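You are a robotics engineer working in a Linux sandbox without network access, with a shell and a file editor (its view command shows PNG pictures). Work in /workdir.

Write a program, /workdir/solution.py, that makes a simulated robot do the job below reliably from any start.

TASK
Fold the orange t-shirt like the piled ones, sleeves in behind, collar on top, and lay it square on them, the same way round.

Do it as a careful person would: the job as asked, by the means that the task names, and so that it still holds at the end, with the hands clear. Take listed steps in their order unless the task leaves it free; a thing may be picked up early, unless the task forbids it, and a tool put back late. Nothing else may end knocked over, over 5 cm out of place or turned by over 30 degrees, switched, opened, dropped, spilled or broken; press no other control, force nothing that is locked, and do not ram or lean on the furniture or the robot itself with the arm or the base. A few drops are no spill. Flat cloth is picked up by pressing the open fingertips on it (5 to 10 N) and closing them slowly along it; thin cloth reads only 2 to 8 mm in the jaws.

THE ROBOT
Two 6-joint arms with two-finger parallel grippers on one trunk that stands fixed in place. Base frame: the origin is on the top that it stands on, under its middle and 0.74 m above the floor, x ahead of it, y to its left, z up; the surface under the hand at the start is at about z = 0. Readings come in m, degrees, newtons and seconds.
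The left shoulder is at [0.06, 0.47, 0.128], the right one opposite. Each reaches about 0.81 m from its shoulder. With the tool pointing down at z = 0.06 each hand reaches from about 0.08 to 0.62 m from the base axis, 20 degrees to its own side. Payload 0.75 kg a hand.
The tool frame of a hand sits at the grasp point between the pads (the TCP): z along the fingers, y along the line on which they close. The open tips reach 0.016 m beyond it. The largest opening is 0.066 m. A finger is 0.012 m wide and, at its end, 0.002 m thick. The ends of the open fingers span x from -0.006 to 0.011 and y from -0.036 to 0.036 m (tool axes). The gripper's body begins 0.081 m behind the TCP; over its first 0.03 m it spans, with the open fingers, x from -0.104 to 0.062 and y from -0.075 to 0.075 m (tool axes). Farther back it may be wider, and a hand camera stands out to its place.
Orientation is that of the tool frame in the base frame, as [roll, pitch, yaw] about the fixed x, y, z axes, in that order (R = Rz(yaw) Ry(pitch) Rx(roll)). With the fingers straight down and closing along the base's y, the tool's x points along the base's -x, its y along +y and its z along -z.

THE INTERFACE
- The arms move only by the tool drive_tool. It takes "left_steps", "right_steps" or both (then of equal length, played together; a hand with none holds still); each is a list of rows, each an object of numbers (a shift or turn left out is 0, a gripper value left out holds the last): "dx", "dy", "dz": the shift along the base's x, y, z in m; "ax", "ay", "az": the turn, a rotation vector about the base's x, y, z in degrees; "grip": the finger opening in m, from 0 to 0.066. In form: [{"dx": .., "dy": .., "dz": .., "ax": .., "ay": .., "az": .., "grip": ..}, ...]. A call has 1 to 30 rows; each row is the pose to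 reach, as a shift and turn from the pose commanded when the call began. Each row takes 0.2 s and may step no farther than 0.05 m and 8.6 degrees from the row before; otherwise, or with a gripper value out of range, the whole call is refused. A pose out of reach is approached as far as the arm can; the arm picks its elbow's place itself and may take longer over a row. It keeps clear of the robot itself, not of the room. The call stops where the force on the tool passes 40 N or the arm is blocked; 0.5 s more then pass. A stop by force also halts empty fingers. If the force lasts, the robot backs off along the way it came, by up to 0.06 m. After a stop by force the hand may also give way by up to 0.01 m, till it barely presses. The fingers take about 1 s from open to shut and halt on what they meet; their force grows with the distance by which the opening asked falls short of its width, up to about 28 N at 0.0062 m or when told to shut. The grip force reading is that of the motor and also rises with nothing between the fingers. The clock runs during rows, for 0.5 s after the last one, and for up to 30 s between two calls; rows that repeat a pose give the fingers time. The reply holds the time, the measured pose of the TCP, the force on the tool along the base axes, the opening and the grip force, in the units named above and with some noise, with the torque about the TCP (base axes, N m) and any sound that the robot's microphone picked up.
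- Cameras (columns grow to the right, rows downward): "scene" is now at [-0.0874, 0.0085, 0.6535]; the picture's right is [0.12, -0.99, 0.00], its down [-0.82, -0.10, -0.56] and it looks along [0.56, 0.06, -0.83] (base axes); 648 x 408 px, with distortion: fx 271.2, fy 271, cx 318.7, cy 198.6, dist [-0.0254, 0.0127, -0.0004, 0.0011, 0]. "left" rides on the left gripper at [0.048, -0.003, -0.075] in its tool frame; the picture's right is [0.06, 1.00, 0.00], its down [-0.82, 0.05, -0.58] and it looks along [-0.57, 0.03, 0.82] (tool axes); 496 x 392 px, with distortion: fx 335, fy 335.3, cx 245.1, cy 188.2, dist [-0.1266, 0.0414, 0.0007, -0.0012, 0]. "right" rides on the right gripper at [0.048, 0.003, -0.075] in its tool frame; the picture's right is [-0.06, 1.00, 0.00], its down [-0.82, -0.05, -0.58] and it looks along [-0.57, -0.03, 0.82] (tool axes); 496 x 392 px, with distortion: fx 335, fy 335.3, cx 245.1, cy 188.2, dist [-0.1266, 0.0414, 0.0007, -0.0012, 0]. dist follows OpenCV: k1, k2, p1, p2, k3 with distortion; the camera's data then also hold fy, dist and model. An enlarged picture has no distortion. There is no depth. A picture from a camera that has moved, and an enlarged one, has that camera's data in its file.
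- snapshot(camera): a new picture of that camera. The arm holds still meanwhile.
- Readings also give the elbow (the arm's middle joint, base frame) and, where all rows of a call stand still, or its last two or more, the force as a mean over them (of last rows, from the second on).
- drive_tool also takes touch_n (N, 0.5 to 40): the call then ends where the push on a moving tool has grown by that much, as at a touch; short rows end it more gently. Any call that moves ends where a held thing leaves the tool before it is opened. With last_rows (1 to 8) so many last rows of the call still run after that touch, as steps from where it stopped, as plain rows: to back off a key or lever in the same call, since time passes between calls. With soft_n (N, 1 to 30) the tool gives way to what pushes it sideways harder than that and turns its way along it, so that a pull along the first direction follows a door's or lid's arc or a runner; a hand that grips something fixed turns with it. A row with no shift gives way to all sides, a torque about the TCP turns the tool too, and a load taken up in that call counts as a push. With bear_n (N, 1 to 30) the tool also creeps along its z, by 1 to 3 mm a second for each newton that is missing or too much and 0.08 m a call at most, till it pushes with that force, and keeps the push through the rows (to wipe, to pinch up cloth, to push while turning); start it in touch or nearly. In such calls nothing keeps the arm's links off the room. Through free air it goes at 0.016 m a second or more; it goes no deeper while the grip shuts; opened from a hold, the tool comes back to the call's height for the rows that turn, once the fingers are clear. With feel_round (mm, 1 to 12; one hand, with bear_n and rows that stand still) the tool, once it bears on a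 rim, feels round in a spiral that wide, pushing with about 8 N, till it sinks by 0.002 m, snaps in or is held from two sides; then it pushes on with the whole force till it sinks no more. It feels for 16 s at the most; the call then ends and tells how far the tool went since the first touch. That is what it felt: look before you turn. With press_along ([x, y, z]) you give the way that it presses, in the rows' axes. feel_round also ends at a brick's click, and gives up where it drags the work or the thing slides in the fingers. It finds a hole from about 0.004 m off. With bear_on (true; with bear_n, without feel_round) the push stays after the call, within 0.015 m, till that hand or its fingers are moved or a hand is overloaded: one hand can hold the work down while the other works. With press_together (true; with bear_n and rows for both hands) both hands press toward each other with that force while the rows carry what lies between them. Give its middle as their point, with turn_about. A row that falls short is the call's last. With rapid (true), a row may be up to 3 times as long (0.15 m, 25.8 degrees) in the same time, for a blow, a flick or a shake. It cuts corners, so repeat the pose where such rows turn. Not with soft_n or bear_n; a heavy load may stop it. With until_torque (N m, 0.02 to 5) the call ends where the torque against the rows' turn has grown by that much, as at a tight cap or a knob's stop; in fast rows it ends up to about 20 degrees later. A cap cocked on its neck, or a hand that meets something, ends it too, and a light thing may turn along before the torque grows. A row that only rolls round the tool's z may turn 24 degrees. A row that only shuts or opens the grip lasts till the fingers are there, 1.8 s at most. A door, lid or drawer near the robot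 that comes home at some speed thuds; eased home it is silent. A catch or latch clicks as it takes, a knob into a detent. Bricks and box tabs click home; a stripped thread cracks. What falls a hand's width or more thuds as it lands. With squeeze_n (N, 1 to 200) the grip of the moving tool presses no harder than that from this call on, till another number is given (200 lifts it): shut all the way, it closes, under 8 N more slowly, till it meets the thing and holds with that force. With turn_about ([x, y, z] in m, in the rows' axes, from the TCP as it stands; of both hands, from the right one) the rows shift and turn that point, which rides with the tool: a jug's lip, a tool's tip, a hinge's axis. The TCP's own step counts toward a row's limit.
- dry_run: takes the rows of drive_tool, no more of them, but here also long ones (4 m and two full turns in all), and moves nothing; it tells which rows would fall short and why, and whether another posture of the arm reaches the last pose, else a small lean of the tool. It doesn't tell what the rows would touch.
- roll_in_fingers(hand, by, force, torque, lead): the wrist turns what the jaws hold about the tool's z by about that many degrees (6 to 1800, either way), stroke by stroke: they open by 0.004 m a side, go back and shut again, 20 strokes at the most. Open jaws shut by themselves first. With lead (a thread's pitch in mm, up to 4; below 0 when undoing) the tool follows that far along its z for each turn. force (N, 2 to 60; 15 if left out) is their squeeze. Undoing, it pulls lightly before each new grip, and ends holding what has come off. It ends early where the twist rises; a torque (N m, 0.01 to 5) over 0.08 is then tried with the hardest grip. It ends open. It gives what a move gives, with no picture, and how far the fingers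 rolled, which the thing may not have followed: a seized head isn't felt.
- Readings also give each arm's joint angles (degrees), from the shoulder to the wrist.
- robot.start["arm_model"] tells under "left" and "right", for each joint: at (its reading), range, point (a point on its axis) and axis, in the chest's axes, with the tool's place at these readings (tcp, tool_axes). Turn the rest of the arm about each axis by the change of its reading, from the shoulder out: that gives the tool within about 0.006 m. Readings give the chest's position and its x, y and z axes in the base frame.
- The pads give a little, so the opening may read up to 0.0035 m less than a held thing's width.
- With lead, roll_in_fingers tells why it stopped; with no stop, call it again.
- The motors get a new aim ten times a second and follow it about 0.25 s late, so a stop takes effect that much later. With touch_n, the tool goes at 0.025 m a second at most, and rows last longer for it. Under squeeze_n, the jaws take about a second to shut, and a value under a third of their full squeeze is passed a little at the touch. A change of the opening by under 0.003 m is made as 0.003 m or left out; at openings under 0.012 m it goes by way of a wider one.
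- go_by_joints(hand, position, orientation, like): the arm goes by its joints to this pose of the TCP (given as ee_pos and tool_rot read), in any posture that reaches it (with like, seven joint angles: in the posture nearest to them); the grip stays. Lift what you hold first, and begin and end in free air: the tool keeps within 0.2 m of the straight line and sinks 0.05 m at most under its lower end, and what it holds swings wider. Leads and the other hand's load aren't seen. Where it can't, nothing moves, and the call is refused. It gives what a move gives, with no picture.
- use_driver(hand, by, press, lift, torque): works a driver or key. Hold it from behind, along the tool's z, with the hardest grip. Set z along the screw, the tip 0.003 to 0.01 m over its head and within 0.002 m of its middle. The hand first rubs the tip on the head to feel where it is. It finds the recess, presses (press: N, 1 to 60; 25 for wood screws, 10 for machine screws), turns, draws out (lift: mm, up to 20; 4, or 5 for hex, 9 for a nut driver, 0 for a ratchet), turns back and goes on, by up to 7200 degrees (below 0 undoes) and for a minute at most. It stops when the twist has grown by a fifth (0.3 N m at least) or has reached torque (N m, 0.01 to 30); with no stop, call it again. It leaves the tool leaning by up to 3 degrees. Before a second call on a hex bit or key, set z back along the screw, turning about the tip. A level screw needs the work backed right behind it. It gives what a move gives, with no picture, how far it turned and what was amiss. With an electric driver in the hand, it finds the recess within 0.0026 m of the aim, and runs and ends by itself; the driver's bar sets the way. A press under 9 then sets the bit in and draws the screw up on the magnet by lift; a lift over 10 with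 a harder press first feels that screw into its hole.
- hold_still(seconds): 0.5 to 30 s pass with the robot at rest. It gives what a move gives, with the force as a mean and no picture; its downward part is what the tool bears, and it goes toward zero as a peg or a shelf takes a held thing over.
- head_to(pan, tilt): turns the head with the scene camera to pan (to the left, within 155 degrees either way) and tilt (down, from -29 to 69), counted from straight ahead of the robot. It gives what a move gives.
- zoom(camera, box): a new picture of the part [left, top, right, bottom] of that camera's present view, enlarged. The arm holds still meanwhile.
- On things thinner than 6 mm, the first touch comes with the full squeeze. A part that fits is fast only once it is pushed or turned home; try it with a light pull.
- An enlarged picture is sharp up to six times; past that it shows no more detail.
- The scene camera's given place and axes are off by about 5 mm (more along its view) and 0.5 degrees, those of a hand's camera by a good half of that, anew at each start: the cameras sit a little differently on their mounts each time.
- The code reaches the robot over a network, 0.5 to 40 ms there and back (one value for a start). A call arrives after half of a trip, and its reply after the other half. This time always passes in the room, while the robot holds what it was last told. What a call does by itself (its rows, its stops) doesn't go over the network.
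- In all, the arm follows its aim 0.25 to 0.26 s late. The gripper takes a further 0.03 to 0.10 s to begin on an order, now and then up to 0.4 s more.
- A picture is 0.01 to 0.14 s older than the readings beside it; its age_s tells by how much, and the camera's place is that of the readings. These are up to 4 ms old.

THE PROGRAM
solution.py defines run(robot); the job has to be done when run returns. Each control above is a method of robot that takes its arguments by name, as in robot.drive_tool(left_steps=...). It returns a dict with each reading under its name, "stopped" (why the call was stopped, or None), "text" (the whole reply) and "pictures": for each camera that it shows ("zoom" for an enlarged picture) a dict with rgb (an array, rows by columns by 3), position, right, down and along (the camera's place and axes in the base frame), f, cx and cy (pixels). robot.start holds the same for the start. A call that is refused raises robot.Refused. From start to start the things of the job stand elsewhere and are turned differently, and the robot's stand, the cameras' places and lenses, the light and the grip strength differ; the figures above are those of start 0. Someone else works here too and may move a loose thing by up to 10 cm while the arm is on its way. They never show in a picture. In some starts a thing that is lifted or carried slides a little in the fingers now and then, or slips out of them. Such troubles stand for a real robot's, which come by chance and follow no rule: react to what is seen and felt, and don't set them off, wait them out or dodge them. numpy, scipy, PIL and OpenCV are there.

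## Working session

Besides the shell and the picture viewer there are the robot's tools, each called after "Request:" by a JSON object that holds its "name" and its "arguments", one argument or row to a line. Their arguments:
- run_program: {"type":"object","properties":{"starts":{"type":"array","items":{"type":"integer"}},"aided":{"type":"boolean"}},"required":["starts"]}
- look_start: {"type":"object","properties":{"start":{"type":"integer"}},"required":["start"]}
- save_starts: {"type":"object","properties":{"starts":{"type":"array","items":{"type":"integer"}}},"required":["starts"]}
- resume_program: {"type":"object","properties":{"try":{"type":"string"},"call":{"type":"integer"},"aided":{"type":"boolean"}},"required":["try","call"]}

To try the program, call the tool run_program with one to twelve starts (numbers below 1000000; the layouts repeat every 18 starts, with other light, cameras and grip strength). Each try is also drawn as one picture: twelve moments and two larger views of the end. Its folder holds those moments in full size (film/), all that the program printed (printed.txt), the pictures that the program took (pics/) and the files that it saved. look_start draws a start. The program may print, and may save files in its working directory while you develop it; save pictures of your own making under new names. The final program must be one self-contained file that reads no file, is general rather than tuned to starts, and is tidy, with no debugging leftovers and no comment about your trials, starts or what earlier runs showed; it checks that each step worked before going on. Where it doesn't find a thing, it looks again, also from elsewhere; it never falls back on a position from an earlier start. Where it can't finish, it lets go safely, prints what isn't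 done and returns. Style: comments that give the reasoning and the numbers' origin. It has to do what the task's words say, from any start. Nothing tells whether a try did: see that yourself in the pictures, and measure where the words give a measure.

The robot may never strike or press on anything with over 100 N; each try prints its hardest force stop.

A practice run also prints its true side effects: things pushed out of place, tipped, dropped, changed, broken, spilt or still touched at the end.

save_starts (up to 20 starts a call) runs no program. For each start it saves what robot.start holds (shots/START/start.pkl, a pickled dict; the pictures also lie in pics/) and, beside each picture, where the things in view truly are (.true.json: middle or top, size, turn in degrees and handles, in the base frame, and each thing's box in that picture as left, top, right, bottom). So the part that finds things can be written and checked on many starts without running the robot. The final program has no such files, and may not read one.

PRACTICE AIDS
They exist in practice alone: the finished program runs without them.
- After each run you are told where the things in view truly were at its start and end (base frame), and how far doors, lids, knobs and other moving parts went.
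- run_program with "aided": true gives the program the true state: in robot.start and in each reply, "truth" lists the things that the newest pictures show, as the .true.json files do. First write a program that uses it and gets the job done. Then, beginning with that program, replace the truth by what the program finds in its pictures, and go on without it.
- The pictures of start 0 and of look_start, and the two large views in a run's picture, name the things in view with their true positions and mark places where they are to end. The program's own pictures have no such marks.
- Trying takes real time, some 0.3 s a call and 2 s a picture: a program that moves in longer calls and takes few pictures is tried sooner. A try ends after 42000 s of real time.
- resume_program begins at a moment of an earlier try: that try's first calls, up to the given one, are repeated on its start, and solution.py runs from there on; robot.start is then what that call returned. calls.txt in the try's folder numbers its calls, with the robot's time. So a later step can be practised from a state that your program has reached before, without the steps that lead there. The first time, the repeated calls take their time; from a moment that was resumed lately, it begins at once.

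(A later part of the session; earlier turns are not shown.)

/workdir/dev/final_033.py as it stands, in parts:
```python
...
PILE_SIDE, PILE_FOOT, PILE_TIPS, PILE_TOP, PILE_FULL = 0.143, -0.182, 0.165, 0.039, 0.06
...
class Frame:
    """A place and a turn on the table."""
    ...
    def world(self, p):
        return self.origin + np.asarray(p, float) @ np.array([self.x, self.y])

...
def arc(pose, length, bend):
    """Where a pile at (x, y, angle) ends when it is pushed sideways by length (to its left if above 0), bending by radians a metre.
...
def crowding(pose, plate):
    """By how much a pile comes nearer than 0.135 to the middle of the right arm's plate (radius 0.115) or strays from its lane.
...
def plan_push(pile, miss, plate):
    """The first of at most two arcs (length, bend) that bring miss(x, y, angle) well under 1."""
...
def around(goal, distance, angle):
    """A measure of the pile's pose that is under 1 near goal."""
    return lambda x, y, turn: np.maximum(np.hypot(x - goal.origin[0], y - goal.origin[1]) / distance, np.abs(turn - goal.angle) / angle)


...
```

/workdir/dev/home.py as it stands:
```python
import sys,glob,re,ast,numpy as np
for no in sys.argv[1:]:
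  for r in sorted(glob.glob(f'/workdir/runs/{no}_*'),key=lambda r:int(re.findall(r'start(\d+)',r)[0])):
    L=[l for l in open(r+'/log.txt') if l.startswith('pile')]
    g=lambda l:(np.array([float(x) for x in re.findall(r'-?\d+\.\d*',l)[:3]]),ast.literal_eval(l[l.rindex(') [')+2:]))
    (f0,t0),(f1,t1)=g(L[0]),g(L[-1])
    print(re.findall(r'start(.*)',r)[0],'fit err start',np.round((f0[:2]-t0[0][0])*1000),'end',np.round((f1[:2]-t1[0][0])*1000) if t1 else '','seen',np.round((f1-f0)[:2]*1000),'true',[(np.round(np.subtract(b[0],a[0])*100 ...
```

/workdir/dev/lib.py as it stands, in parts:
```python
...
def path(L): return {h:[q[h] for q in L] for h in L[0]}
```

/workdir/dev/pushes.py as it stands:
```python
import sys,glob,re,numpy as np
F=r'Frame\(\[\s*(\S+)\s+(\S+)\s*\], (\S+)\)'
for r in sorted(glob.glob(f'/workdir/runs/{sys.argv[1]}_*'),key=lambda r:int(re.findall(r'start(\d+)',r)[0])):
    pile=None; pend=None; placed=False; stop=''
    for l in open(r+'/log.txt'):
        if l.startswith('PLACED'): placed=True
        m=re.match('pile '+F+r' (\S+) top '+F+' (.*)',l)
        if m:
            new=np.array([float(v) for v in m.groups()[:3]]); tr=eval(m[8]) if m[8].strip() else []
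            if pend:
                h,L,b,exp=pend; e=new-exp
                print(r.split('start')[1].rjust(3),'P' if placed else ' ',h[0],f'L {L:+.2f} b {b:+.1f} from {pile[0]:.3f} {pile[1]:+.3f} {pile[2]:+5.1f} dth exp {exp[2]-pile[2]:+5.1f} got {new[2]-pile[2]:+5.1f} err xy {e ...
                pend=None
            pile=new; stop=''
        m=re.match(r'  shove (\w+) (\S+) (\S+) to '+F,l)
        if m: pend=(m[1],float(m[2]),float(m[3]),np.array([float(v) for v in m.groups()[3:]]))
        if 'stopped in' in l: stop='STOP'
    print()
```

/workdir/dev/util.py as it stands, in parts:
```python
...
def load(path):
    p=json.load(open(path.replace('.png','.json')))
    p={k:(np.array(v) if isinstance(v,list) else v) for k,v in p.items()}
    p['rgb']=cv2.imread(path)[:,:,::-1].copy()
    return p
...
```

View /workdir/view/h.png

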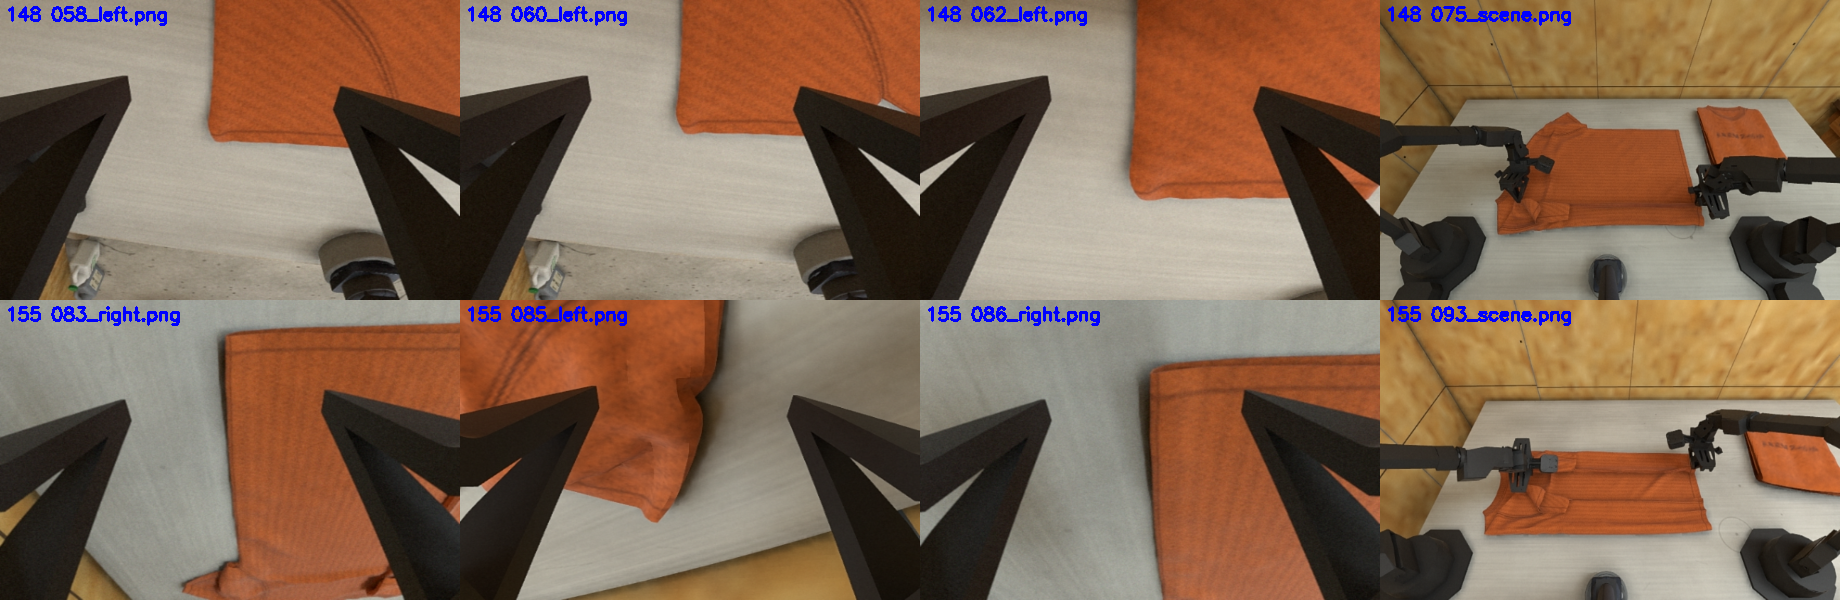

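```bash
cd /workdir; ls runs/*/log.txt | sed 's/_start.*//' | uniq -c; for n in 018 019 020; do python dev/pushes.py $n 2>/dev/null | cut -c1-190; done | grep -v '^$' | tail -110
```

```text
      6 runs/006
      8 runs/007
      9 runs/008
      9 runs/009
     12 runs/010
      6 runs/011
     12 runs/012
     12 runs/013
     12 runs/014
     12 runs/015
     12 runs/016
     12 runs/017
      4 runs/018
     12 runs/019
     12 runs/020
  3 P r L -0.10 b -1.2 from 0.465 -0.546  -4.0 dth exp  +7.3 got  +8.2 err xy +0.010 -0.011 th  +0.9  | true [(np.float64(-0.015), np.float64(0.008), -4), (np.float64(0.003), np.float64(0.01
  5   r L -0.15 b +0.0 from 0.375 -0.406  +4.4 dth exp  +0.0 got  -4.7 err xy -0.008 +0.001 th  -4.7  | true [(np.float64(-0.01), np.float64(0.001), 0), (np.float64(0.011), np.float64(0.006)
  5   r L +0.14 b -0.4 from 0.379 -0.556  +0.2 dth exp  -3.1 got -10.8 err xy +0.024 -0.009 th  -7.7  | true [(np.float64(-0.01), np.float64(0.004), 0), (np.float64(0.006), np.float64(-0.006
  5   r L +0.27 b +1.4 from 0.406 -0.430 -10.6 dth exp +21.7 got +17.5 err xy +0.006 +0.003 th  -4.2  | true []
  5 P l L -0.13 b +2.4 from 0.405 -0.147  +9.3 dth exp -10.3 got  -8.6 err xy +0.010 +0.005 th  +1.7  | true []
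  5 P r L +0.07 b -2.2 from 0.420 -0.217  +0.7 dth exp  -9.5 got -10.2 err xy -0.002 -0.001 th  -0.7  | true []
  5 P l L -0.27 b -0.4 from 0.423 -0.144  -9.5 dth exp  +2.5 got  +9.4 err xy +0.017 +0.008 th  +6.9  | true [(np.float64(-0.007), np.float64(-0.007), -3)]
  5 P r L +0.10 b -2.4 from 0.424 -0.245  -0.1 dth exp -14.4 got -13.6 err xy +0.001 +0.015 th  +0.8  | true []
  5 P l L -0.09 b +0.6 from 0.438 -0.127 -13.7 dth exp  -3.1 got  +0.1 err xy +0.012 -0.005 th  +3.2  | true []
  5 P r L -0.28 b -0.8 from 0.426 -0.219 -13.6 dth exp +13.1 got  +9.5 err xy -0.010 -0.010 th  -3.6  | true [(np.float64(-0.006), np.float64(0.008), -2), (np.float64(0.012), np.float64(0.01
  5 P r L +0.10 b +0.6 from 0.381 -0.511  -4.1 dth exp  +3.6 got  +1.1 err xy +0.006 -0.006 th  -2.5  | true [(np.float64(-0.006), np.float64(0.003), -2), (np.float64(0.01), np.float64(0.002
  6   r L +0.19 b +0.4 from 0.448 -0.570  +2.4 dth exp  +4.4 got  +5.7 err xy +0.002 +0.001 th  +1.3  | true [(np.float64(-0.006), np.float64(0.002), 0), (np.float64(0.009), np.float64(0.004
  6   r L +0.21 b +0.2 from 0.434 -0.375  +8.1 dth exp  +2.4 got  +1.4 err xy +0.002 +0.004 th  -1.0  | true []
  6 P r L -0.21 b +0.0 from 0.398 -0.165  +8.5 dth exp  +0.0 got  -0.7 err xy +0.012 +0.002 th  -0.7  | true [(np.float64(-0.003), np.float64(0.008), 3), (np.float64(0.009), np.float64(0.016
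  6 P r L -0.19 b +0.6 from 0.441 -0.370  +7.8 dth exp  -6.7 got  -6.5 err xy +0.005 -0.002 th  +0.2  | true [(np.float64(-0.004), np.float64(0.003), 3), (np.float64(0.009), np.float64(0.01)
  7   r L +0.23 b -1.0 from 0.450 -0.637 +19.0 dth exp -12.9 got -13.9 err xy +0.015 -0.001 th  -1.0  | true [(np.float64(-0.006), np.float64(0.004), 0), (np.float64(0.009), np.float64(0.003
  7   r L +0.26 b +0.2 from 0.416 -0.419  +5.1 dth exp  +2.9 got  +3.4 err xy +0.002 +0.000 th  +0.5  | true []
  7 P r L -0.22 b +0.4 from 0.385 -0.158 +10.4 dth exp  -5.2 got  -2.1 err xy +0.017 +0.000 th  +3.1  | true [(np.float64(-0.005), np.float64(0.008), -1), (np.float64(0.008), np.float64(0.01
  7 P r L -0.15 b +0.8 from 0.433 -0.381  +8.3 dth exp  -6.9 got  -7.1 err xy +0.009 -0.021 th  -0.2  | true [(np.float64(-0.007), np.float64(0.021), 0), (np.float64(0.006), np.float64(0.027
  7 P r L -0.09 b -2.0 from 0.454 -0.551  +1.2 dth exp +10.3 got +10.4 err xy +0.008 -0.029 th  +0.1  | true [(np.float64(-0.009), np.float64(0.028), 0), (np.float64(0.002), np.float64(0.036
  7 P r L +0.03 b +2.4 from 0.472 -0.669 +11.6 dth exp  +4.1 got  +1.7 err xy +0.005 -0.023 th  -2.4  | true [(np.float64(-0.009), np.float64(0.026), 1), (np.float64(0.004), np.float64(0.031
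  7 P r L +0.03 b +2.4 from 0.470 -0.663 +13.3 dth exp  +4.1 got  +2.8 err xy +0.006 -0.022 th  -1.3  | true [(np.float64(-0.009), np.float64(0.03), 0), (np.float64(0.004), np.float64(0.03),
  7 P r L +0.03 b +2.4 from 0.468 -0.657 +16.1 dth exp  +4.2 got  +1.6 err xy +0.007 -0.023 th  -2.6  | true [(np.float64(-0.008), np.float64(0.029), 0), (np.float64(0.006), np.float64(0.025
  9   r L +0.21 b -0.6 from 0.407 -0.568  +8.8 dth exp  -7.2 got  -5.6 err xy +0.001 +0.002 th  +1.6  | true [(np.float64(-0.011), np.float64(0.002), 1), (np.float64(0.004), np.float64(0.001
  9   r L +0.19 b +0.2 from 0.389 -0.357  +3.2 dth exp  +2.3 got  +3.2 err xy -0.003 +0.005 th  +0.9  | true []
  9 P r L -0.19 b +0.2 from 0.371 -0.158  +7.1 dth exp  -2.2 got  +1.4 err xy +0.012 -0.002 th  +3.6  | true [(np.float64(-0.011), np.float64(0.001), 2), (np.float64(0.003), np.float64(0.013
  9 P r L -0.21 b +0.6 from 0.403 -0.354  +8.5 dth exp  -7.2 got  -5.2 err xy +0.004 -0.002 th  +2.0  | true [(np.float64(-0.012), np.float64(0.003), 1), (np.float64(0.004), np.float64(0.012
 11   r L +0.24 b +1.0 from 0.459 -0.662  -9.4 dth exp +13.8 got +11.3 err xy +0.013 +0.003 th  -2.5  | true [(np.float64(-0.004), np.float64(-0.003), 0), (np.float64(0.012), np.float64(-0.0
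 11   r L +0.27 b +1.0 from 0.482 -0.420  +1.9 dth exp +15.5 got +13.3 err xy +0.003 +0.004 th  -2.2  | true []
 11 P l L -0.25 b +1.2 from 0.435 -0.132 +16.6 dth exp  -6.5 got  -5.7 err xy +0.000 +0.016 th  +0.8  | true []
 11 P r L -0.21 b +1.0 from 0.457 -0.208 +10.9 dth exp -12.0 got -15.1 err xy +0.003 +0.012 th  -3.1  | true [(np.float64(-0.01), np.float64(-0.015), 0), (np.float64(0.006), np.float64(-0.01
 11 P r L -0.25 b +0.0 from 0.478 -0.405  -4.2 dth exp  +0.0 got  +0.4 err xy +0.007 +0.002 th  +0.4  | true [(np.float64(-0.01), np.float64(-0.011), 0), (np.float64(0.006), np.float64(-0.00
 12   r L +0.18 b -0.4 from 0.366 -0.600  -1.4 dth exp  -4.1 got  -9.7 err xy +0.018 +0.008 th  -5.6  | true [(np.float64(0.001), np.float64(-0.011), 0), (np.float64(0.016), np.float64(-0.02
 12   r L +0.24 b +1.6 from 0.395 -0.412 -11.1 dth exp +22.1 got +20.1 err xy -0.001 +0.014 th  -2.0  | true []
 12 P l L -0.25 b +1.2 from 0.385 -0.132 +11.2 dth exp  -8.6 got  -6.1 err xy +0.006 +0.027 th  +2.5  | true [(np.float64(0.008), np.float64(-0.035), -2), (np.float64(0.021), np.float64(-0.0
 12 P r L -0.22 b +1.2 from 0.406 -0.229  +5.1 dth exp -15.4 got -18.2 err xy +0.002 +0.028 th  -2.8  | true [(np.float64(-0.004), np.float64(-0.034), -2), (np.float64(0.012), np.float64(-0.
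 12 P r L -0.18 b -0.6 from 0.398 -0.425 -13.1 dth exp  +6.2 got  +4.6 err xy +0.006 +0.022 th  -1.6  | true [(np.float64(-0.002), np.float64(-0.032), -2), (np.float64(0.014), np.float64(-0.
 13   r L +0.18 b -2.0 from 0.373 -0.645  +5.0 dth exp -20.6 got -18.5 err xy +0.008 -0.007 th  +2.1  | true [(np.float64(-0.004), np.float64(0.002), 0), (np.float64(0.009), np.float64(-0.00
 13   r L +0.30 b +1.6 from 0.398 -0.474 -13.5 dth exp +27.5 got +29.4 err xy -0.005 +0.005 th  +1.9  | true []
 13 P r L -0.22 b +2.0 from 0.386 -0.158 +16.9 dth exp -25.7 got -17.0 err xy +0.024 +0.015 th  +8.7  | true [(np.float64(-0.003), np.float64(-0.008), 0), (np.float64(0.014), np.float64(-0.0
 13 P r L -0.15 b +2.0 from 0.426 -0.365  -0.1 dth exp -17.2 got -14.2 err xy +0.016 +0.006 th  +3.0  | true [(np.float64(-0.01), np.float64(-0.006), -1), (np.float64(0.005), np.float64(-0.0
 13 P r L -0.21 b -0.4 from 0.419 -0.506 -14.3 dth exp  +4.8 got  +7.1 err xy +0.006 -0.019 th  +2.3  | true [(np.float64(-0.003), np.float64(0.008), -1), (np.float64(0.012), np.float64(0.00
 13 P r L +0.09 b +2.4 from 0.382 -0.731  -7.2 dth exp +12.4 got +14.0 err xy -0.008 -0.023 th  +1.6  | true [(np.float64(-0.002), np.float64(0.011), 0), (np.float64(0.016), np.float64(0.014
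 15   r L +0.23 b +1.4 from 0.396 -0.628 -16.6 dth exp +18.1 got +21.2 err xy -0.008 -0.001 th  +3.1  | true [(np.float64(-0.007), np.float64(0.002), 0), (np.float64(0.008), np.float64(0.002
 15   r L +0.24 b +0.2 from 0.417 -0.407  +4.6 dth exp  +2.8 got  +2.2 err xy +0.003 +0.001 th  -0.6  | true []
 15 P r L -0.21 b +0.6 from 0.387 -0.155 +11.4 dth exp  -7.2 got  -1.8 err xy +0.013 +0.007 th  +5.4  | true [(np.float64(-0.002), np.float64(-0.002), -4), (np.float64(0.011), np.float64(0.0
 15 P r L -0.27 b +2.0 from 0.429 -0.356  +9.6 dth exp -31.0 got -26.9 err xy +0.004 -0.010 th  +4.1  | true [(np.float64(0.001), np.float64(0.001), -5), (np.float64(0.014), np.float64(0.01)
 16   r L +0.24 b +1.2 from 0.372 -0.646 -16.7 dth exp +16.5 got +19.7 err xy -0.013 -0.006 th  +3.2  | true [(np.float64(-0.011), np.float64(0.009), 0), (np.float64(0.005), np.float64(0.006
 16   r L +0.26 b +0.2 from 0.394 -0.415  +3.0 dth exp  +2.9 got  +2.6 err xy +0.004 -0.005 th  -0.3  | true []
 16 P r L -0.19 b +0.4 from 0.376 -0.167  +6.1 dth exp  -4.4 got  -1.1 err xy +0.012 -0.010 th  +3.3  | true [(np.float64(-0.009), np.float64(0.011), 0), (np.float64(0.006), np.float64(0.02)
 16 P r L -0.27 b +1.4 from 0.401 -0.371  +5.0 dth exp -21.7 got -21.2 err xy +0.008 -0.019 th  +0.5  | true [(np.float64(-0.014), np.float64(0.016), -1), (np.float64(0.0), np.float64(0.02),
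100   r L +0.21 b +0.8 from 0.432 -0.577  -4.9 dth exp  +9.7 got  +6.7 err xy +0.011 +0.016 th  -3.0  | true [(np.float64(0.001), np.float64(-0.009), 0), (np.float64(0.016), np.float64(-0.01
100   r L +0.19 b +1.0 from 0.443 -0.351  +1.8 dth exp +11.1 got  +9.2 err xy +0.003 +0.011 th  -1.9  | true []
100 P l L -0.21 b +0.8 from 0.417 -0.146 +10.7 dth exp  -4.6 got  -6.3 err xy +0.000 +0.002 th  -1.7  | true [(np.float64(0.005), np.float64(-0.007), 1)]
100 P r L -0.16 b +0.4 from 0.431 -0.243  +4.4 dth exp  -3.8 got  -4.5 err xy +0.001 +0.009 th  -0.7  | true [(np.float64(0.002), np.float64(-0.006), 1), (np.float64(0.017), np.float64(0.0),
100 P r L -0.18 b +0.0 from 0.440 -0.398  -0.1 dth exp  +0.0 got  -2.6 err xy +0.000 -0.005 th  -2.6  | true [(np.float64(0.002), np.float64(0.003), 2), (np.float64(0.018), np.float64(0.007)
101   r L +0.29 b +1.0 from 0.459 -0.667  -9.5 dth exp +16.3 got +13.1 err xy +0.012 +0.007 th  -3.2  | true [(np.float64(-0.005), np.float64(-0.004), 0), (np.float64(0.01), np.float64(-0.00
101   r L +0.23 b +1.0 from 0.477 -0.376  +3.6 dth exp +12.8 got +10.7 err xy +0.003 +0.008 th  -2.1  | true []
101 P l L -0.27 b +0.6 from 0.430 -0.146 +13.0 dth exp  -3.1 got  -6.1 err xy -0.004 +0.002 th  -3.0  | true []
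101 P r L -0.22 b +0.4 from 0.444 -0.232  +6.9 dth exp  -5.2 got  -7.9 err xy +0.006 +0.010 th  -2.7  | true [(np.float64(0.003), np.float64(-0.006), 3), (np.float64(0.017), np.float64(0.002
101 P r L -0.22 b +0.4 from 0.466 -0.446  -1.0 dth exp  -5.1 got  -6.5 err xy +0.002 -0.002 th  -1.4  | true [(np.float64(0.001), np.float64(-0.001), 2), (np.float64(0.017), np.float64(-0.00
102   r L +0.23 b -0.2 from 0.365 -0.623  -2.0 dth exp  -2.6 got  -7.5 err xy +0.019 -0.013 th  -4.9  | true [(np.float64(0.001), np.float64(0.012), 0), (np.float64(0.015), np.float64(0.0), 
102   r L +0.24 b +1.4 from 0.397 -0.412  -9.5 dth exp +19.3 got +16.8 err xy +0.003 -0.011 th  -2.5  | true []
102   r L +0.03 b +0.0 from 0.400 -0.184  +7.3 dth exp  +0.0 got  -1.3 err xy +0.004 -0.008 th  -1.3  | true []
102 P r L -0.21 b +1.0 from 0.399 -0.164  +6.2 dth exp -12.0 got -15.9 err xy -0.010 -0.011 th  -3.9  | true [(np.float64(-0.001), np.float64(0.014), 1), (np.float64(0.014), np.float64(0.011
102 P r L -0.24 b -0.4 from 0.389 -0.385  -9.7 dth exp  +5.5 got  +4.8 err xy -0.009 -0.013 th  -0.7  | true [(np.float64(0.004), np.float64(0.014), 0), (np.float64(0.02), np.float64(0.011),
103   r L +0.18 b -2.0 from 0.369 -0.646  +4.9 dth exp -20.7 got -18.9 err xy +0.013 -0.012 th  +1.8  | true [(np.float64(-0.002), np.float64(0.005), 0), (np.float64(0.01), np.float64(-0.003
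103   r L +0.18 b +1.4 from 0.399 -0.480 -14.0 dth exp +14.4 got +17.6 err xy -0.010 +0.003 th  +3.2  | true [(np.float64(-0.001), np.float64(0.004), 0), (np.float64(0.014), np.float64(0.003
103   r L +0.14 b +0.6 from 0.410 -0.299  +3.6 dth exp  +4.6 got  +5.8 err xy +0.002 -0.001 th  +1.2  | true []
103 P r L -0.28 b +1.4 from 0.387 -0.159 +13.0 dth exp -22.9 got  -9.0 err xy +0.038 -0.003 th +13.9  | true [(np.float64(0.009), np.float64(0.005), -3), (np.float64(0.023), np.float64(0.011
103 P r L +0.09 b -2.4 from 0.433 -0.445  +4.0 dth exp -12.4 got -10.3 err xy +0.008 -0.003 th  +2.1  | true [(np.float64(0.006), np.float64(-0.004), -3), (np.float64(0.02), np.float64(-0.01
103 P r L -0.13 b +2.2 from 0.445 -0.358  -6.3 dth exp -17.0 got -11.5 err xy +0.019 +0.002 th  +5.5  | true [(np.float64(0.004), np.float64(-0.004), -3), (np.float64(0.016), np.float64(0.00
103 P r L -0.24 b -0.6 from 0.429 -0.486 -17.8 dth exp  +8.2 got +13.2 err xy +0.009 -0.014 th  +5.0  | true [(np.float64(0.011), np.float64(0.006), -5), (np.float64(0.025), np.float64(0.004
103 P r L +0.09 b +2.2 from 0.381 -0.733  -4.6 dth exp +11.4 got +15.3 err xy -0.015 -0.020 th  +3.9  | true [(np.float64(0.015), np.float64(0.014), -4), (np.float64(0.032), np.float64(0.016
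104   r L +0.29 b +1.0 from 0.361 -0.682 -18.8 dth exp +16.4 got +19.0 err xy -0.010 -0.001 th  +2.6  | true [(np.float64(0.002), np.float64(0.007), 1), (np.float64(0.018), np.float64(0.0), 
104   r L +0.24 b +0.6 from 0.403 -0.404  +0.2 dth exp  +8.2 got  +6.4 err xy +0.008 -0.005 th  -1.8  | true []
104 P r L -0.25 b +0.6 from 0.392 -0.169  +5.3 dth exp  -8.7 got  -7.2 err xy +0.002 -0.015 th  +1.5  | true [(np.float64(0.0), np.float64(0.012), 2), (np.float64(0.017), np.float64(0.016), 
104 P r L -0.24 b +1.0 from 0.398 -0.439  -1.9 dth exp -13.7 got -13.7 err xy -0.001 -0.021 th  +0.0  | true [(np.float64(0.002), np.float64(0.02), 3), (np.float64(0.018), np.float64(0.02), 
105   r L +0.23 b +1.4 from 0.414 -0.626 -16.5 dth exp +18.0 got +22.6 err xy -0.017 +0.002 th  +4.6  | true [(np.float64(-0.019), np.float64(-0.003), 0), (np.float64(-0.003), np.float64(-0.
105   r L +0.24 b +0.2 from 0.427 -0.402  +6.1 dth exp  +2.7 got  +1.7 err xy +0.002 +0.006 th  -1.0  | true []
105 P r L -0.24 b +0.2 from 0.398 -0.150  +8.3 dth exp  -2.8 got  +0.1 err xy +0.013 +0.001 th  +2.9  | true [(np.float64(-0.021), np.float64(0.0), 0), (np.float64(-0.007), np.float64(0.011)
105 P r L -0.24 b +1.8 from 0.440 -0.387  +8.4 dth exp -24.8 got -24.0 err xy +0.012 +0.001 th  +0.8  | true [(np.float64(-0.027), np.float64(0.005), 1), (np.float64(-0.013), np.float64(0.00
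106   r L +0.24 b +1.2 from 0.382 -0.636 -16.5 dth exp +16.5 got +19.3 err xy -0.013 +0.006 th  +2.8  | true [(np.float64(-0.015), np.float64(-0.003), 0), (np.float64(0.001), np.float64(-0.0
106   r L +0.23 b +0.4 from 0.403 -0.393  +2.8 dth exp  +5.1 got  +4.7 err xy -0.001 +0.008 th  -0.4  | true []
106 P r L -0.25 b +0.4 from 0.373 -0.153  +7.7 dth exp  -5.8 got  -2.2 err xy +0.021 +0.003 th  +3.6  | true [(np.float64(-0.01), np.float64(-0.003), 0), (np.float64(0.004), np.float64(0.008
106 P r L -0.24 b +1.8 from 0.415 -0.404  +5.5 dth exp -24.7 got -24.6 err xy +0.006 -0.001 th  +0.1  | true [(np.float64(-0.018), np.float64(0.002), -1), (np.float64(-0.006), np.float64(0.0
107   r L +0.23 b +1.2 from 0.367 -0.627 -18.2 dth exp +15.4 got +17.4 err xy -0.009 +0.011 th  +2.0  | true [(np.float64(-0.021), np.float64(0.0), 0), (np.float64(-0.003), np.float64(-0.006
107   r L +0.23 b +0.6 from 0.399 -0.395  -0.8 dth exp  +7.8 got  +8.9 err xy -0.012 +0.002 th  +1.1  | true []
107 P r L -0.22 b +0.4 from 0.364 -0.171  +7.4 dth exp  -5.2 got  -5.1 err xy +0.013 -0.009 th  +0.1  | true [(np.float64(-0.01), np.float64(0.002), 2), (np.float64(0.006), np.float64(0.011)
107 P r L -0.22 b +1.2 from 0.395 -0.404  +2.3 dth exp -15.4 got -13.3 err xy +0.007 -0.008 th  +2.1  | true [(np.float64(-0.012), np.float64(0.006), 0), (np.float64(0.005), np.float64(0.003
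108   r L +0.23 b +0.8 from 0.385 -0.587  -8.7 dth exp +10.3 got +13.0 err xy -0.003 +0.007 th  +2.7  | true [(np.float64(-0.005), np.float64(-0.007), 1), (np.float64(0.013), np.float64(-0.0
108   r L +0.19 b +0.2 from 0.395 -0.356  +4.3 dth exp  +2.2 got  +3.9 err xy -0.003 +0.012 th  +1.7  | true []
108 P r L -0.21 b +0.6 from 0.375 -0.152  +7.9 dth exp  -7.2 got  -1.5 err xy +0.025 +0.019 th  +5.7  | true [(np.float64(-0.005), np.float64(-0.006), 2), (np.float64(0.01), np.float64(0.007
108 P r L -0.24 b +1.6 from 0.416 -0.343  +6.4 dth exp -22.0 got -19.3 err xy +0.015 +0.002 th  +2.7  | true [(np.float64(-0.009), np.float64(0.001), 1), (np.float64(0.008), np.float64(0.0),
108 P r L -0.13 b -0.4 from 0.412 -0.578 -12.9 dth exp  +3.1 got  +6.3 err xy +0.008 -0.010 th  +3.2  | true [(np.float64(-0.007), np.float64(0.009), 0), (np.float64(0.01), np.float64(0.003)
108 P r L +0.14 b +0.8 from 0.394 -0.720  -6.6 dth exp  +6.2 got  +8.3 err xy -0.005 -0.002 th  +2.1  | true [(np.float64(-0.008), np.float64(-0.001), -1), (np.float64(0.011), np.float64(-0.
109   r L +0.18 b -2.4 from 0.396 -0.643 +17.3 dth exp -24.7 got -25.1 err xy +0.014 +0.003 th  -0.4  | true [(np.float64(-0.015), np.float64(0.003), 1), (np.float64(-0.001), np.float64(-0.0
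109   r L +0.30 b +1.0 from 0.394 -0.462  -7.8 dth exp +17.2 got +16.2 err xy +0.003 +0.003 th  -1.0  | true []
109 P r L -0.19 b +1.2 from 0.392 -0.160  +7.6 dth exp -13.4 got -13.3 err xy +0.001 -0.003 th  +0.1  | true [(np.float64(-0.018), np.float64(0.003), 2), (np.float64(-0.001), np.float64(0.00
109 P r L -0.28 b -1.0 from 0.396 -0.358  -5.7 dth exp +16.4 got +19.4 err xy +0.011 -0.022 th  +3.0  | true [(np.float64(-0.014), np.float64(0.017), 0), (np.float64(-0.001), np.float64(0.02
109 P r L +0.03 b +2.4 from 0.419 -0.664 +13.7 dth exp  +4.1 got  -0.1 err xy +0.004 -0.019 th  -4.2  | true [(np.float64(-0.014), np.float64(0.014), 3), (np.float64(0.001), np.float64(0.018
110   r L +0.23 b +0.2 from 0.434 -0.592  +1.1 dth exp  +2.6 got  -2.2 err xy +0.018 -0.007 th  -4.8  | true [(np.float64(0.005), np.float64(0.005), 1), (np.float64(0.02), np.float64(-0.002)
110   r L +0.23 b +1.0 from 0.443 -0.374  -1.1 dth exp +12.9 got +10.7 err xy +0.004 -0.002 th  -2.2  | true []
110 P l L -0.21 b +0.8 from 0.426 -0.152  +9.9 dth exp  -4.1 got  -7.3 err xy -0.004 -0.009 th  -3.2  | true []
110 P r L -0.16 b +0.2 from 0.435 -0.250  +2.6 dth exp  -1.9 got  -2.0 err xy +0.001 -0.001 th  -0.1  | true [(np.float64(0.005), np.float64(0.007), -2), (np.float64(0.017), np.float64(0.013
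110 P r L -0.18 b +0.0 from 0.441 -0.416  +0.6 dth exp  +0.0 got  +2.6 err xy +0.010 -0.013 th  +2.6  | true [(np.float64(0.006), np.float64(0.014), -2), (np.float64(0.019), np.float64(0.022
111   r L +0.24 b -0.2 from 0.460 -0.649  +8.0 dth exp  -2.7 got  -4.1 err xy +0.012 +0.010 th  -1.4  | true [(np.float64(-0.008), np.float64(-0.006), 0), (np.float64(0.009), np.float64(-0.0
111   r L +0.24 b +0.6 from 0.444 -0.401  +3.9 dth exp  +8.2 got  +7.0 err xy +0.001 +0.007 th  -1.2  | true []
111 P r L -0.24 b +0.4 from 0.413 -0.158 +10.8 dth exp  -5.5 got  -6.6 err xy -0.001 +0.002 th  -1.1  | true [(np.float64(-0.01), np.float64(-0.005), 2), (np.float64(0.007), np.float64(0.008
111 P r L -0.25 b +0.0 from 0.445 -0.394  +4.2 dth exp  +0.0 got  -2.0 err xy -0.005 -0.012 th  -2.0  | true [(np.float64(-0.011), np.float64(0.004), 1), (np.float64(0.007), np.float64(0.013
```

```bash
cd /workdir; cat dev/t7.py | head -60; cat dev/t6.py | head -40; grep -n "def \|^class " dev/mock.py
```

```text
import sys,glob,re; sys.path.insert(0,'/workdir/dev')
from util import load
import final as sol, numpy as np
class R:
    def zoom(s,camera,box): return {'pictures':{'zoom':s.pic}}
for r in sorted(glob.glob('/workdir/runs/020_*')):
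    L=open(r+'/log.txt').read().split('\n'); m=[l for l in L if l.startswith('PLACED')]
    v=[float(x) for x in re.findall(r'-?\d+\.\d*',m[0])[:3]]; pile=sol.Frame(v[:2],v[2])
    fs=sorted(glob.glob(r+'/pics/*.png')); k=[i for i,f in enumerate(fs) if 'zoom' in f][-1]
    job=sol.Job.__new__(sol.Job); job.robot=R(); plain=load(fs[k-1]); job.view={'scene':plain}
    out=[]
    for pic in (plain,load(fs[k])):
        job.robot.pic=pic; l,rr,c=job.on_pile(pile); out.append(np.round([l,rr,*c],3))
    print(r[-3:],*out,pic['rgb'].shape,[l for l in L if 'on pile' in l][-1].replace('np.float64','')[:90])
import sys; sys.path.insert(0,'/workdir/dev')
import mock,final as sol; from final import *
half=np.array([(-0.143,-0.63),(0.2485,-0.63),(0.2485,-0.25),(0.31,-0.25),(0.373,-0.11),(0.214,0),(0.093,0.043),(0.077,0.06),(0.04,0.038),(-0.04,0.038),(-0.077,0.06),(-0.093,0.043),(-0.143,0.025)])
sleeve=np.array([(-0.1,0),(-0.2,-0.08),(-0.17,-0.22),(-0.1,-0.25)])
def zoom(s,camera,box):
    r=s.snapshot(camera); r['pictures']={'zoom':r['pictures'][camera]}; print('zoom',box); return r
mock.Mock.zoom=zoom
for pile in [Frame((0.47,-0.68),-19),Frame((0.39,-0.645),19),Frame((0.44,-0.41),0)]:
    print('=====')
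    m=mock.Mock(); job=Job(m); m.pile=[(pile.world(PILED),0.039)]
    m.polys=[(Frame((0.44,-0.22 if pile.origin[1]<-0.5 else -0.02),5).world(LOOSE),0.006)]
    old,olds=job.slide,job.shove
    def slide(now,goal,*a,**k):
        old(now,goal,*a,**k); m.polys=[(goal.world(now.local(q)),z) for q,z in m.polys]
        if len(a)>2 and now is goal: m.polys=[(f.world(half),0.006),(f.world(sleeve),0.006)]
    def shove(*a):
        goal=olds(*a); m.pile=[(goal.world(PILED),m.pile[0][1]),(goal.world(PILED),0.005),(goal.world(PILED),0.02)]; return goal
    job.slide,job.shove=slide,shove
    oldr=job.release
    def release(*a):
        oldr(*a)
        if sys._getframe(1).f_code.co_name=='smooth': m.polys=[(f.world(half),0.006),(f.world(sleeve),0.006)]
    job.release=release
    olde=job.shorten_sleeve
    def shorten():
        m.polys=[(np.array([(0.17,0.23),(0.5,0.29),(0.5,0.0),(0.2,0.05)]),0.006)]; olde()
        g=Frame((0.27,0.3),0); m.polys=[(g.world(half*[1,1]-[0.01,0]),0.006)]
    job.shorten_sleeve=shorten
    job.park(); job.make_room(); job.first_side(); print('-- second')
    f=Frame((0.308,0.26),0); m.polys=[(f.world(half*[1,0.96]),0.006),(f.world(sleeve),0.006)]; job.smooth(); m.polys.pop(); job.second_side(); print('-- halve')
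    m.polys=[(Frame((0.308,0.35),0).world(mock.strip(0.143,0.143,0.69)),0.006)]; job.line_up(); job.halve()
    m.polys=[(Frame((0.32,0.17),-4).world(mock.strip(0.14,0.14,0.35)),0.006)]
    for n in ('aside','fetch','place','restore'):
        print('--',n)
        try: getattr(job,n)()
        except Failed as e: print('Failed',e)
        if n=='place': m.polys=[]; m.pile[0]=(m.pile[0][0],0.06)
    print('t',m.t)
4:def ik(sh,p,R):
21:def balls(sh,p,R):
26:class Mock:
28:    def __init__(s,n=8):
32:    def reply(s):
36:    def head_to(s,pan,tilt): s.head=(pan,tilt); s.t+=1; return s.reply()
37:    def zoom(s,**k): return s.reply()
38:    def hold_still(s,seconds): s.t+=seconds; return s.reply()
39:    def drive_tool(s,**k):
70:    def snapshot(s,camera):
84:def strip(w0,w1,L):
```

```bash
cd /workdir; python - <<'E'
import glob,re,pickle,numpy as np
for f in sorted(glob.glob('shots/*/start.pkl'))[:6]:
    s=pickle.load(open(f,'rb')); c=np.array(s['chest position']); print(f,[np.round(c+s['arm_model'][h]['point'][1],3) for h in('left','right')])
homes={}
for r in glob.glob('runs/01[5-9]_*')+glob.glob('runs/020_*'):
    n=int(re.findall(r'start(\d+)',r)[0])
    for l in open(r+'/log.txt'):
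        if l.startswith('pile'):
            homes.setdefault(n%18,[]).append([float(x) for x in re.findall(r'-?\d+\.\d*',l)[:3]]); break
for k in sorted(homes): print(k,np.round(np.mean(homes[k],0),3),np.round(np.std(homes[k],0),3),len(homes[k]))
pickle.dump(homes,open('dev/homes.pkl','wb'))
E
python dev/home.py 017 019 020 2>&1 | cut -c1-200
for n in 015 016 017 018 019 020; do python dev/pushes.py $n 2>/dev/null | cut -d'|' -f1; done | grep -v '^$' > dev/pushes.txt; python - <<'E'
import re,numpy as np
D={}
for l in open('/workdir/dev/pushes.txt'):
    v=[float(x) for x in re.findall(r'[-+]?\d+\.\d+',l)]
    if len(v)<10: continue
    k=(l[4],l[6],'left' if v[0]>0 else 'right'); D.setdefault(k,[]).append(v)
for k,v in D.items():
    v=np.array(v); L,b,x,y,th,de,dg,ex,ey,et=v.T
    A=np.c_[de,np.ones(len(v))]; c=np.linalg.lstsq(A,et,rcond=None)[0]
    B=np.c_[-L*np.radians(et),np.ones(len(v))]; d=np.linalg.lstsq(B,ex,rcond=None)[0]
    print(k,len(v),'th err = %.2f*exp %+.1f sd %.1f'%(*c,np.std(et-A@c)),'| x err = %.2f*(-L*dth) %+.4f sd %.4f'%(*d,np.std(ex-B@d)),'| y %+.4f sd %.4f'%(ey.mean(),ey.std()))
E
```

```text
shots/0/start.pkl [array([0.06 , 0.47 , 0.128]), array([ 0.06 , -0.47 ,  0.128])]
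shots/1/start.pkl [array([0.06 , 0.47 , 0.128]), array([ 0.06 , -0.47 ,  0.128])]
shots/10/start.pkl [array([0.06 , 0.47 , 0.128]), array([ 0.06 , -0.47 ,  0.128])]
shots/11/start.pkl [array([0.06 , 0.47 , 0.128]), array([ 0.06 , -0.47 ,  0.128])]
shots/12/start.pkl [array([0.06 , 0.47 , 0.128]), array([ 0.06 , -0.47 ,  0.128])]
shots/13/start.pkl [array([0.06 , 0.47 , 0.128]), array([ 0.06 , -0.47 ,  0.128])]
0 [ 0.389 -0.595 -9.12 ] [0.002 0.007 0.117] 5
1 [ 0.39  -0.641 17.8  ] [0.005 0.01  0.534] 4
2 [ 0.444 -0.587  1.1  ] [0.006 0.003 0.11 ] 5
3 [ 0.463 -0.654  8.367] [0.004 0.004 0.478] 3
4 [ 0.501 -0.54  -3.1  ] [0.001 0.007 0.4  ] 2
5 [ 0.381 -0.402  4.4  ] [0.006 0.005 0.   ] 2
6 [ 0.451 -0.568  2.575] [0.003 0.001 0.249] 4
7 [ 0.448 -0.631 19.   ] [0.002 0.007 0.3  ] 2
8 [ 0.402 -0.594  7.4  ] [0.002 0.009 0.   ] 2
9 [ 0.406 -0.572  9.167] [0.001 0.003 0.189] 3
10 [ 0.443 -0.592 -5.275] [0.008 0.008 0.342] 4
11 [ 0.463 -0.666 -9.35 ] [0.005 0.002 0.206] 4
12 [ 0.37  -0.611 -2.02 ] [0.004 0.009 0.264] 5
13 [ 0.374 -0.644  4.975] [0.003 0.002 0.286] 4
14 [  0.366  -0.681 -19.033] [0.004 0.007 0.205] 3
15 [  0.393  -0.627 -16.867] [0.01  0.    0.281] 6
16 [  0.379  -0.638 -16.967] [0.004 0.005 0.287] 3
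17 [  0.355  -0.627 -18.467] [0.009 0.004 0.125] 3
0 fit err start [  9. -10.] end [  1. -11.] seen [ 19. -10.] true [([27.0, -9.0], 28, -7.0), ([28.0, 0.0], 28, -4.0)]
1 fit err start [  4. -17.] end [  2. -36.] seen [ -1. -34.] true [([1.0, -15.0], 15, -7.0), ([-3.0, -3.0], 4, -4.0)]
2 fit err start [ 3. -3.] end [7. 9.] seen [13. 10.] true [([9.0, -2.0], 9, -8.0), ([9.0, 11.0], 14, -3.0)]
4 fit err start [ 17. -12.] end [20. -9.] seen [ 9. -6.] true [([6.0, -9.0], 11, -1.0), ([4.0, 2.0], 4, 2.0)]
6 fit err start [ 6. -5.] end [7. 6.] seen [15.  7.] true [([14.0, -4.0], 15, -9.0), ([13.0, -5.0], 14, -6.0)]
8 fit err start [ 2. -2.] end [ 1. 12.] seen [18.  7.] true [([19.0, -7.0], 20, -1.0), ([15.0, 11.0], 19, 2.0)]
10 fit err start [ 19. -11.] end [ 19. -10.] seen [ -1. -12.] true [([-1.0, -13.0], 13, 2.0), ([0.0, 3.0], 3, 4.0)]
12 fit err start [-1.  7.] end [-3. 23.] seen [ 3. 24.] true [([5.0, 8.0], 9, -7.0), ([4.0, 21.0], 21, -4.0)]
14 fit err start [  5. -14.] end [ 2. -5.] seen [-1. -1.] true [([2.0, -10.0], 10, -4.0), ([6.0, 3.0], 7, -2.0)]
17 fit err start [  4. -12.] end [  4. -11.] seen [  6. -12.] true [([6.0, -13.0], 14, -7.0), ([7.0, -6.0], 9, -5.0)]
33 fit err start [-4. -2.] end [-6. -2.] seen [ 13. -15.] true [([15.0, -15.0], 21, -4.0), ([15.0, -3.0], 15, -1.0)]
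45 fit err start [ 10. -14.] end [11. -8.] seen [ 18. -10.] true [([17.0, -16.0], 23, -5.0), ([17.0, -9.0], 19, -5.0)]
0 fit err start [10. -9.] end [  4. -13.] seen [  3. -25.] true [([9.0, -21.0], 23, 8.0), ([17.0, -8.0], 19, 10.0)]
2 fit err start [ 4. -3.] end [ 5. 15.] seen [13. 14.] true [([12.0, -4.0], 13, -4.0), ([13.0, 12.0], 18, -1.0)]
3 fit err start [16. -3.] end [15. -8.] seen [ 7. -5.] true [([8.0, 0.0], 8, -10.0), ([10.0, 3.0], 10, -7.0)]
5 fit err start [ 9. -4.] end [ 6. -3.] seen [16. -6.] true [([19.0, -7.0], 20, -10.0), ([18.0, -7.0], 19, -3.0)]
6 fit err start [ 6. -5.] end [ 4. -3.] seen [13.  2.] true [([15.0, 0.0], 15, 0.0), ([12.0, 10.0], 16, 2.0)]
7 fit err start [  8. -10.] end [  8. -29.] seen [ 16. -15.] true [([16.0, 4.0], 16, -2.0), ([15.0, 5.0], 16, -4.0)]
9 fit err start [12. -8.] end [12. -3.] seen [18.  3.] true [([18.0, -2.0], 18, -6.0), ([18.0, 4.0], 18, -5.0)]
11 fit err start [6. 2.] end [10. 11.] seen [8. 6.] true [([4.0, -3.0], 5, 5.0), ([6.0, 15.0], 16, 7.0)]
12 fit err start [-1.  8.] end [ 2. 32.] seen [ 6. 20.] true [([3.0, -4.0], 5, -10.0), ([2.0, 12.0], 12, -6.0)]
13 fit err start [ 4. -9.] end [  2. -11.] seen [  2. -19.] true [([4.0, -17.0], 17, 1.0), ([5.0, -14.0], 15, 0.0)]
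15 fit err start [ 5. -2.] end [-1. -1.] seen [ 9. -4.] true [([15.0, -5.0], 16, -6.0), ([16.0, 8.0], 18, -3.0)]
16 fit err start [ 11. -12.] end [ 14. -16.] seen [  9. -12.] true [([6.0, -8.0], 10, 0.0), ([8.0, -1.0], 8, 3.0)]
100 fit err start [0. 8.] end [-2. -3.] seen [ 8. -6.] true [([10.0, 5.0], 11, 3.0), ([10.0, 23.0], 25, 5.0)]
101 fit err start [ 5. -3.] end [-1.  1.] seen [-4. -5.] true [([2.0, -9.0], 9, 4.0), ([4.0, 0.0], 4, 7.0)]
102 fit err start [ -3. -15.] end [ -4. -14.] seen [-14. -13.] true [([-13.0, -14.0], 19, -4.0), ([-14.0, -7.0], 16, -1.0)]
103 fit err start [  0. -10.] end [-15. -14.] seen [ -5. -17.] true [([10.0, -13.0], 16, 1.0), ([10.0, -11.0], 15, 1.0)]
104 fit err start [-2. -9.] end [ -2. -20.] seen [  0. -14.] true [([0.0, -3.0], 3, 6.0), ([5.0, -1.0], 5, 7.0)]
105 fit err start [23. -1.] end [27. -5.] seen [21.  2.] true [([17.0, 6.0], 18, 1.0), ([19.0, 12.0], 22, 4.0)]
106 fit err start [20. -4.] end [18. -2.] seen [11. -5.] true [([13.0, -7.0], 15, -3.0), ([13.0, 3.0], 13, -1.0)]
107 fit err start [23. -6.] end [12. -6.] seen [14. -9.] true [([25.0, -9.0], 27, 7.0), ([31.0, -9.0], 32, 10.0)]
108 fit err start [5. 4.] end [8. 1.] seen [12.  0.] true [([9.0, 3.0], 9, 10.0), ([14.0, 13.0], 19, 11.0)]
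109 fit err start [14. -8.] end [ 14. -14.] seen [ 20. -13.] true [([20.0, -7.0], 21, -2.0), ([20.0, 1.0], 20, -2.0)]
110 fit err start [ -5. -11.] end [ -6. -14.] seen [ 19. -17.] true [([20.0, -14.0], 24, -1.0), ([16.0, 0.0], 16, 3.0)]
111 fit err start [8. 6.] end [11. -4.] seen [ -1. -13.] true [([-4.0, -3.0], 5, -7.0), ([-2.0, 2.0], 3, -5.0)]
(' ', 'r', 'left') 112 th err = 0.01*exp -0.5 sd 2.4 | x err = 0.72*(-L*dth) +0.0014 sd 0.0059 | y +0.0024 sd 0.0069
(' ', 'r', 'right') 3 th err = 1.23*exp -3.4 sd 1.0 | x err = 0.44*(-L*dth) -0.0012 sd 0.0012 | y +0.0087 sd 0.0056
('P', 'l', 'right') 18 th err = -0.09*exp +0.7 sd 2.7 | x err = 0.35*(-L*dth) +0.0002 sd 0.0068 | y +0.0089 sd 0.0127
('P', 'r', 'right') 116 th err = -0.10*exp +0.7 sd 3.4 | x err = 0.40*(-L*dth) +0.0052 sd 0.0068 | y +0.0006 sd 0.0144
('P', 'r', 'left') 22 th err = -0.03*exp +0.1 sd 2.0 | x err = 1.10*(-L*dth) +0.0004 sd 0.0085 | y -0.0079 sd 0.0183
```

```bash
cd /workdir; cat > dev/mc.py <<'E'
import sys,pickle,numpy as np
sys.path.insert(0,'/workdir/dev')
import final_033 as old
from final_033 import Frame,arc,crowding,in_reach_of_both,PILE_SIDE
SH={'left':np.array([0.06,0.47]),'right':np.array([0.06,-0.47])}
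homes={k:np.mean(v,0) for k,v in pickle.load(open('/workdir/dev/homes.pkl','rb')).items()}
def cut(p,length,bend):
    way=np.sign(length); pile=lambda t: Frame(arc(p,t,bend)[:2],arc(p,t,bend)[2])
    st=lambda h,xy: np.linalg.norm(xy-SH[h]); bs=lambda t,lever,gap: pile(t).world((lever,-way*(PILE_SIDE-0.006+gap)))
    lever=0.018*bend-0.005
    if st('right',bs(0,lever,0.04))>0.56: lever-=0.015
    hand='left' if way<0 and st('right',bs(0,lever,0.04))>0.58 else 'right'
    t=length
    while hand=='left' and st(hand,bs(t,lever,0))>0.68 and abs(t)>0.04: t-=way*0.01
    return hand,t
def push(rng,p,length,bend,full):
    hand,t=cut(p,length,bend); q=np.array(arc(p,t,bend)); de=q[2]-p[2]
    s=min(1,abs(t)/0.1)
    if full and t<0: e=-0.1*de+s*rng.normal(0.7,3.2); ex=0.4*-t*np.radians(e)+s*rng.normal(0.005 if hand=='right' else 0.003,0.006)
    else: e=s*rng.normal(-0.3,2.4); ex=0.75*-t*np.radians(e)+s*rng.normal(0.001,0.005)
    return hand,q+(ex,rng.normal(0,0.006),e)
def move(rng,p,mover,full,bias,log):
    seen=lambda p: p+bias+rng.normal(0,1,3)*(0.002,0.003,0.7)
    g=mover(seen(p)); 
    try:
        a=next(g)
        while True:
            hand,p=push(rng,p,*a,full); log.append((hand,a[0],*p)); a=g.send(seen(p))
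    except StopIteration as e: return p,e.value
def v0(miss,worst):
    def mover(p):
        for k in range(10):
            if miss(*p)<(1 if k<6 else worst): return True
            p=yield old.plan_push(Frame(p[:2],p[2]),miss,SH['right'])
        return False
    return mover
def starts(n):
    try: return pickle.load(open('/tmp/fetched.pkl','rb'))
    except Exception: pass
    rng=np.random.default_rng(0); out=[]
    for k,h in homes.items():
        for _ in range(n):
            p=h+rng.normal(0,1,3)*(0.004,0.005,0.3); home=p.copy(); log=[]
            if p[1]>-0.5: p,_=move(rng,p,v0(old.around(Frame((p[0],-0.56),p[2]),0.045,20),1),False,np.zeros(3),[])
            p,ok=move(rng,p,v0(in_reach_of_both,1.5),False,np.zeros(3),log); out.append((k,home,p,len(log),ok))
    pickle.dump(out,open('/tmp/fetched.pkl','wb')); return out
def evaluate(make,name,reps=1):
    rng=np.random.default_rng(1); R=[]
    for k,home,p,_,_ in starts(12)*reps:
        log=[]; bias=rng.normal(0,1,3)*(0.004,0.01,2)
        q,ok=move(rng,p+(0.004,0.004,1),make(Frame(home[:2],home[2])),True,bias,log)
        R.append((k,len(log),sum(l[0]=='left' for l in log),sum(l[1]>0 for l in log),np.hypot(*(q-home)[:2]),abs(q[2]-home[2]),min(l[3] for l in log),max(crowding(l[2:],SH['right']) for l in log),ok))
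    R=np.array(R,float)
    print(name,'pushes %.2f max %d >4: %.3f | left %.2f max %d | back %.2f | miss mean %.3f p99 %.3f max %.3f >0.045: %.3f | ang max %.0f | ymin %.3f crowd %.3f fail %.3f'%(R[:,1].mean(),R[:,1].max(),(R[:,1]>4).mean(),R[:,2].mean(),R[:,2].max(),R[:,3].mean(),R[:,4].mean(),np.percentile(R[:,4],99),R[:,4].max(),(R[:,4]>0.045).mean(),R[:,5].max(),R[:,6].min(),R[:,7].max(),1-R[:,8].mean()))
    print('   by layout',' '.join('%d:%.1f/%.0f'%(k,R[R[:,0]==k,1].mean(),1000*R[R[:,0]==k,4].max()) for k in range(18)))
    return R
if __name__=='__main__':
    S=starts(12); print('fetch pushes',np.mean([s[3] for s in S]),max(s[3] for s in S),np.mean([s[4] for s in S]))
    evaluate(lambda h: v0(old.around(h,0.026,14),1.6),'v0')
E
time timeout 570 python dev/mc.py
```

```text
fetch pushes 2.337962962962963 6 1.0
v0 pushes 3.02 max 10 >4: 0.144 | left 0.32 max 2 | back 0.38 | miss mean 0.018 p99 0.036 max 0.040 >0.045: 0.000 | ang max 14 | ymin -0.736 crowd 0.029 fail 0.005
   by layout 0:2.9/40 1:4.4/36 2:2.7/33 3:2.8/32 4:2.8/31 5:2.8/34 6:2.4/29 7:2.2/28 8:2.8/21 9:3.1/33 10:4.1/35 11:2.6/28 12:2.8/32 13:4.0/34 14:3.3/39 15:2.8/36 16:2.5/19 17:3.4/26
real	7m10.027s
user	6m33.535s
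sys	0m34.045s
```

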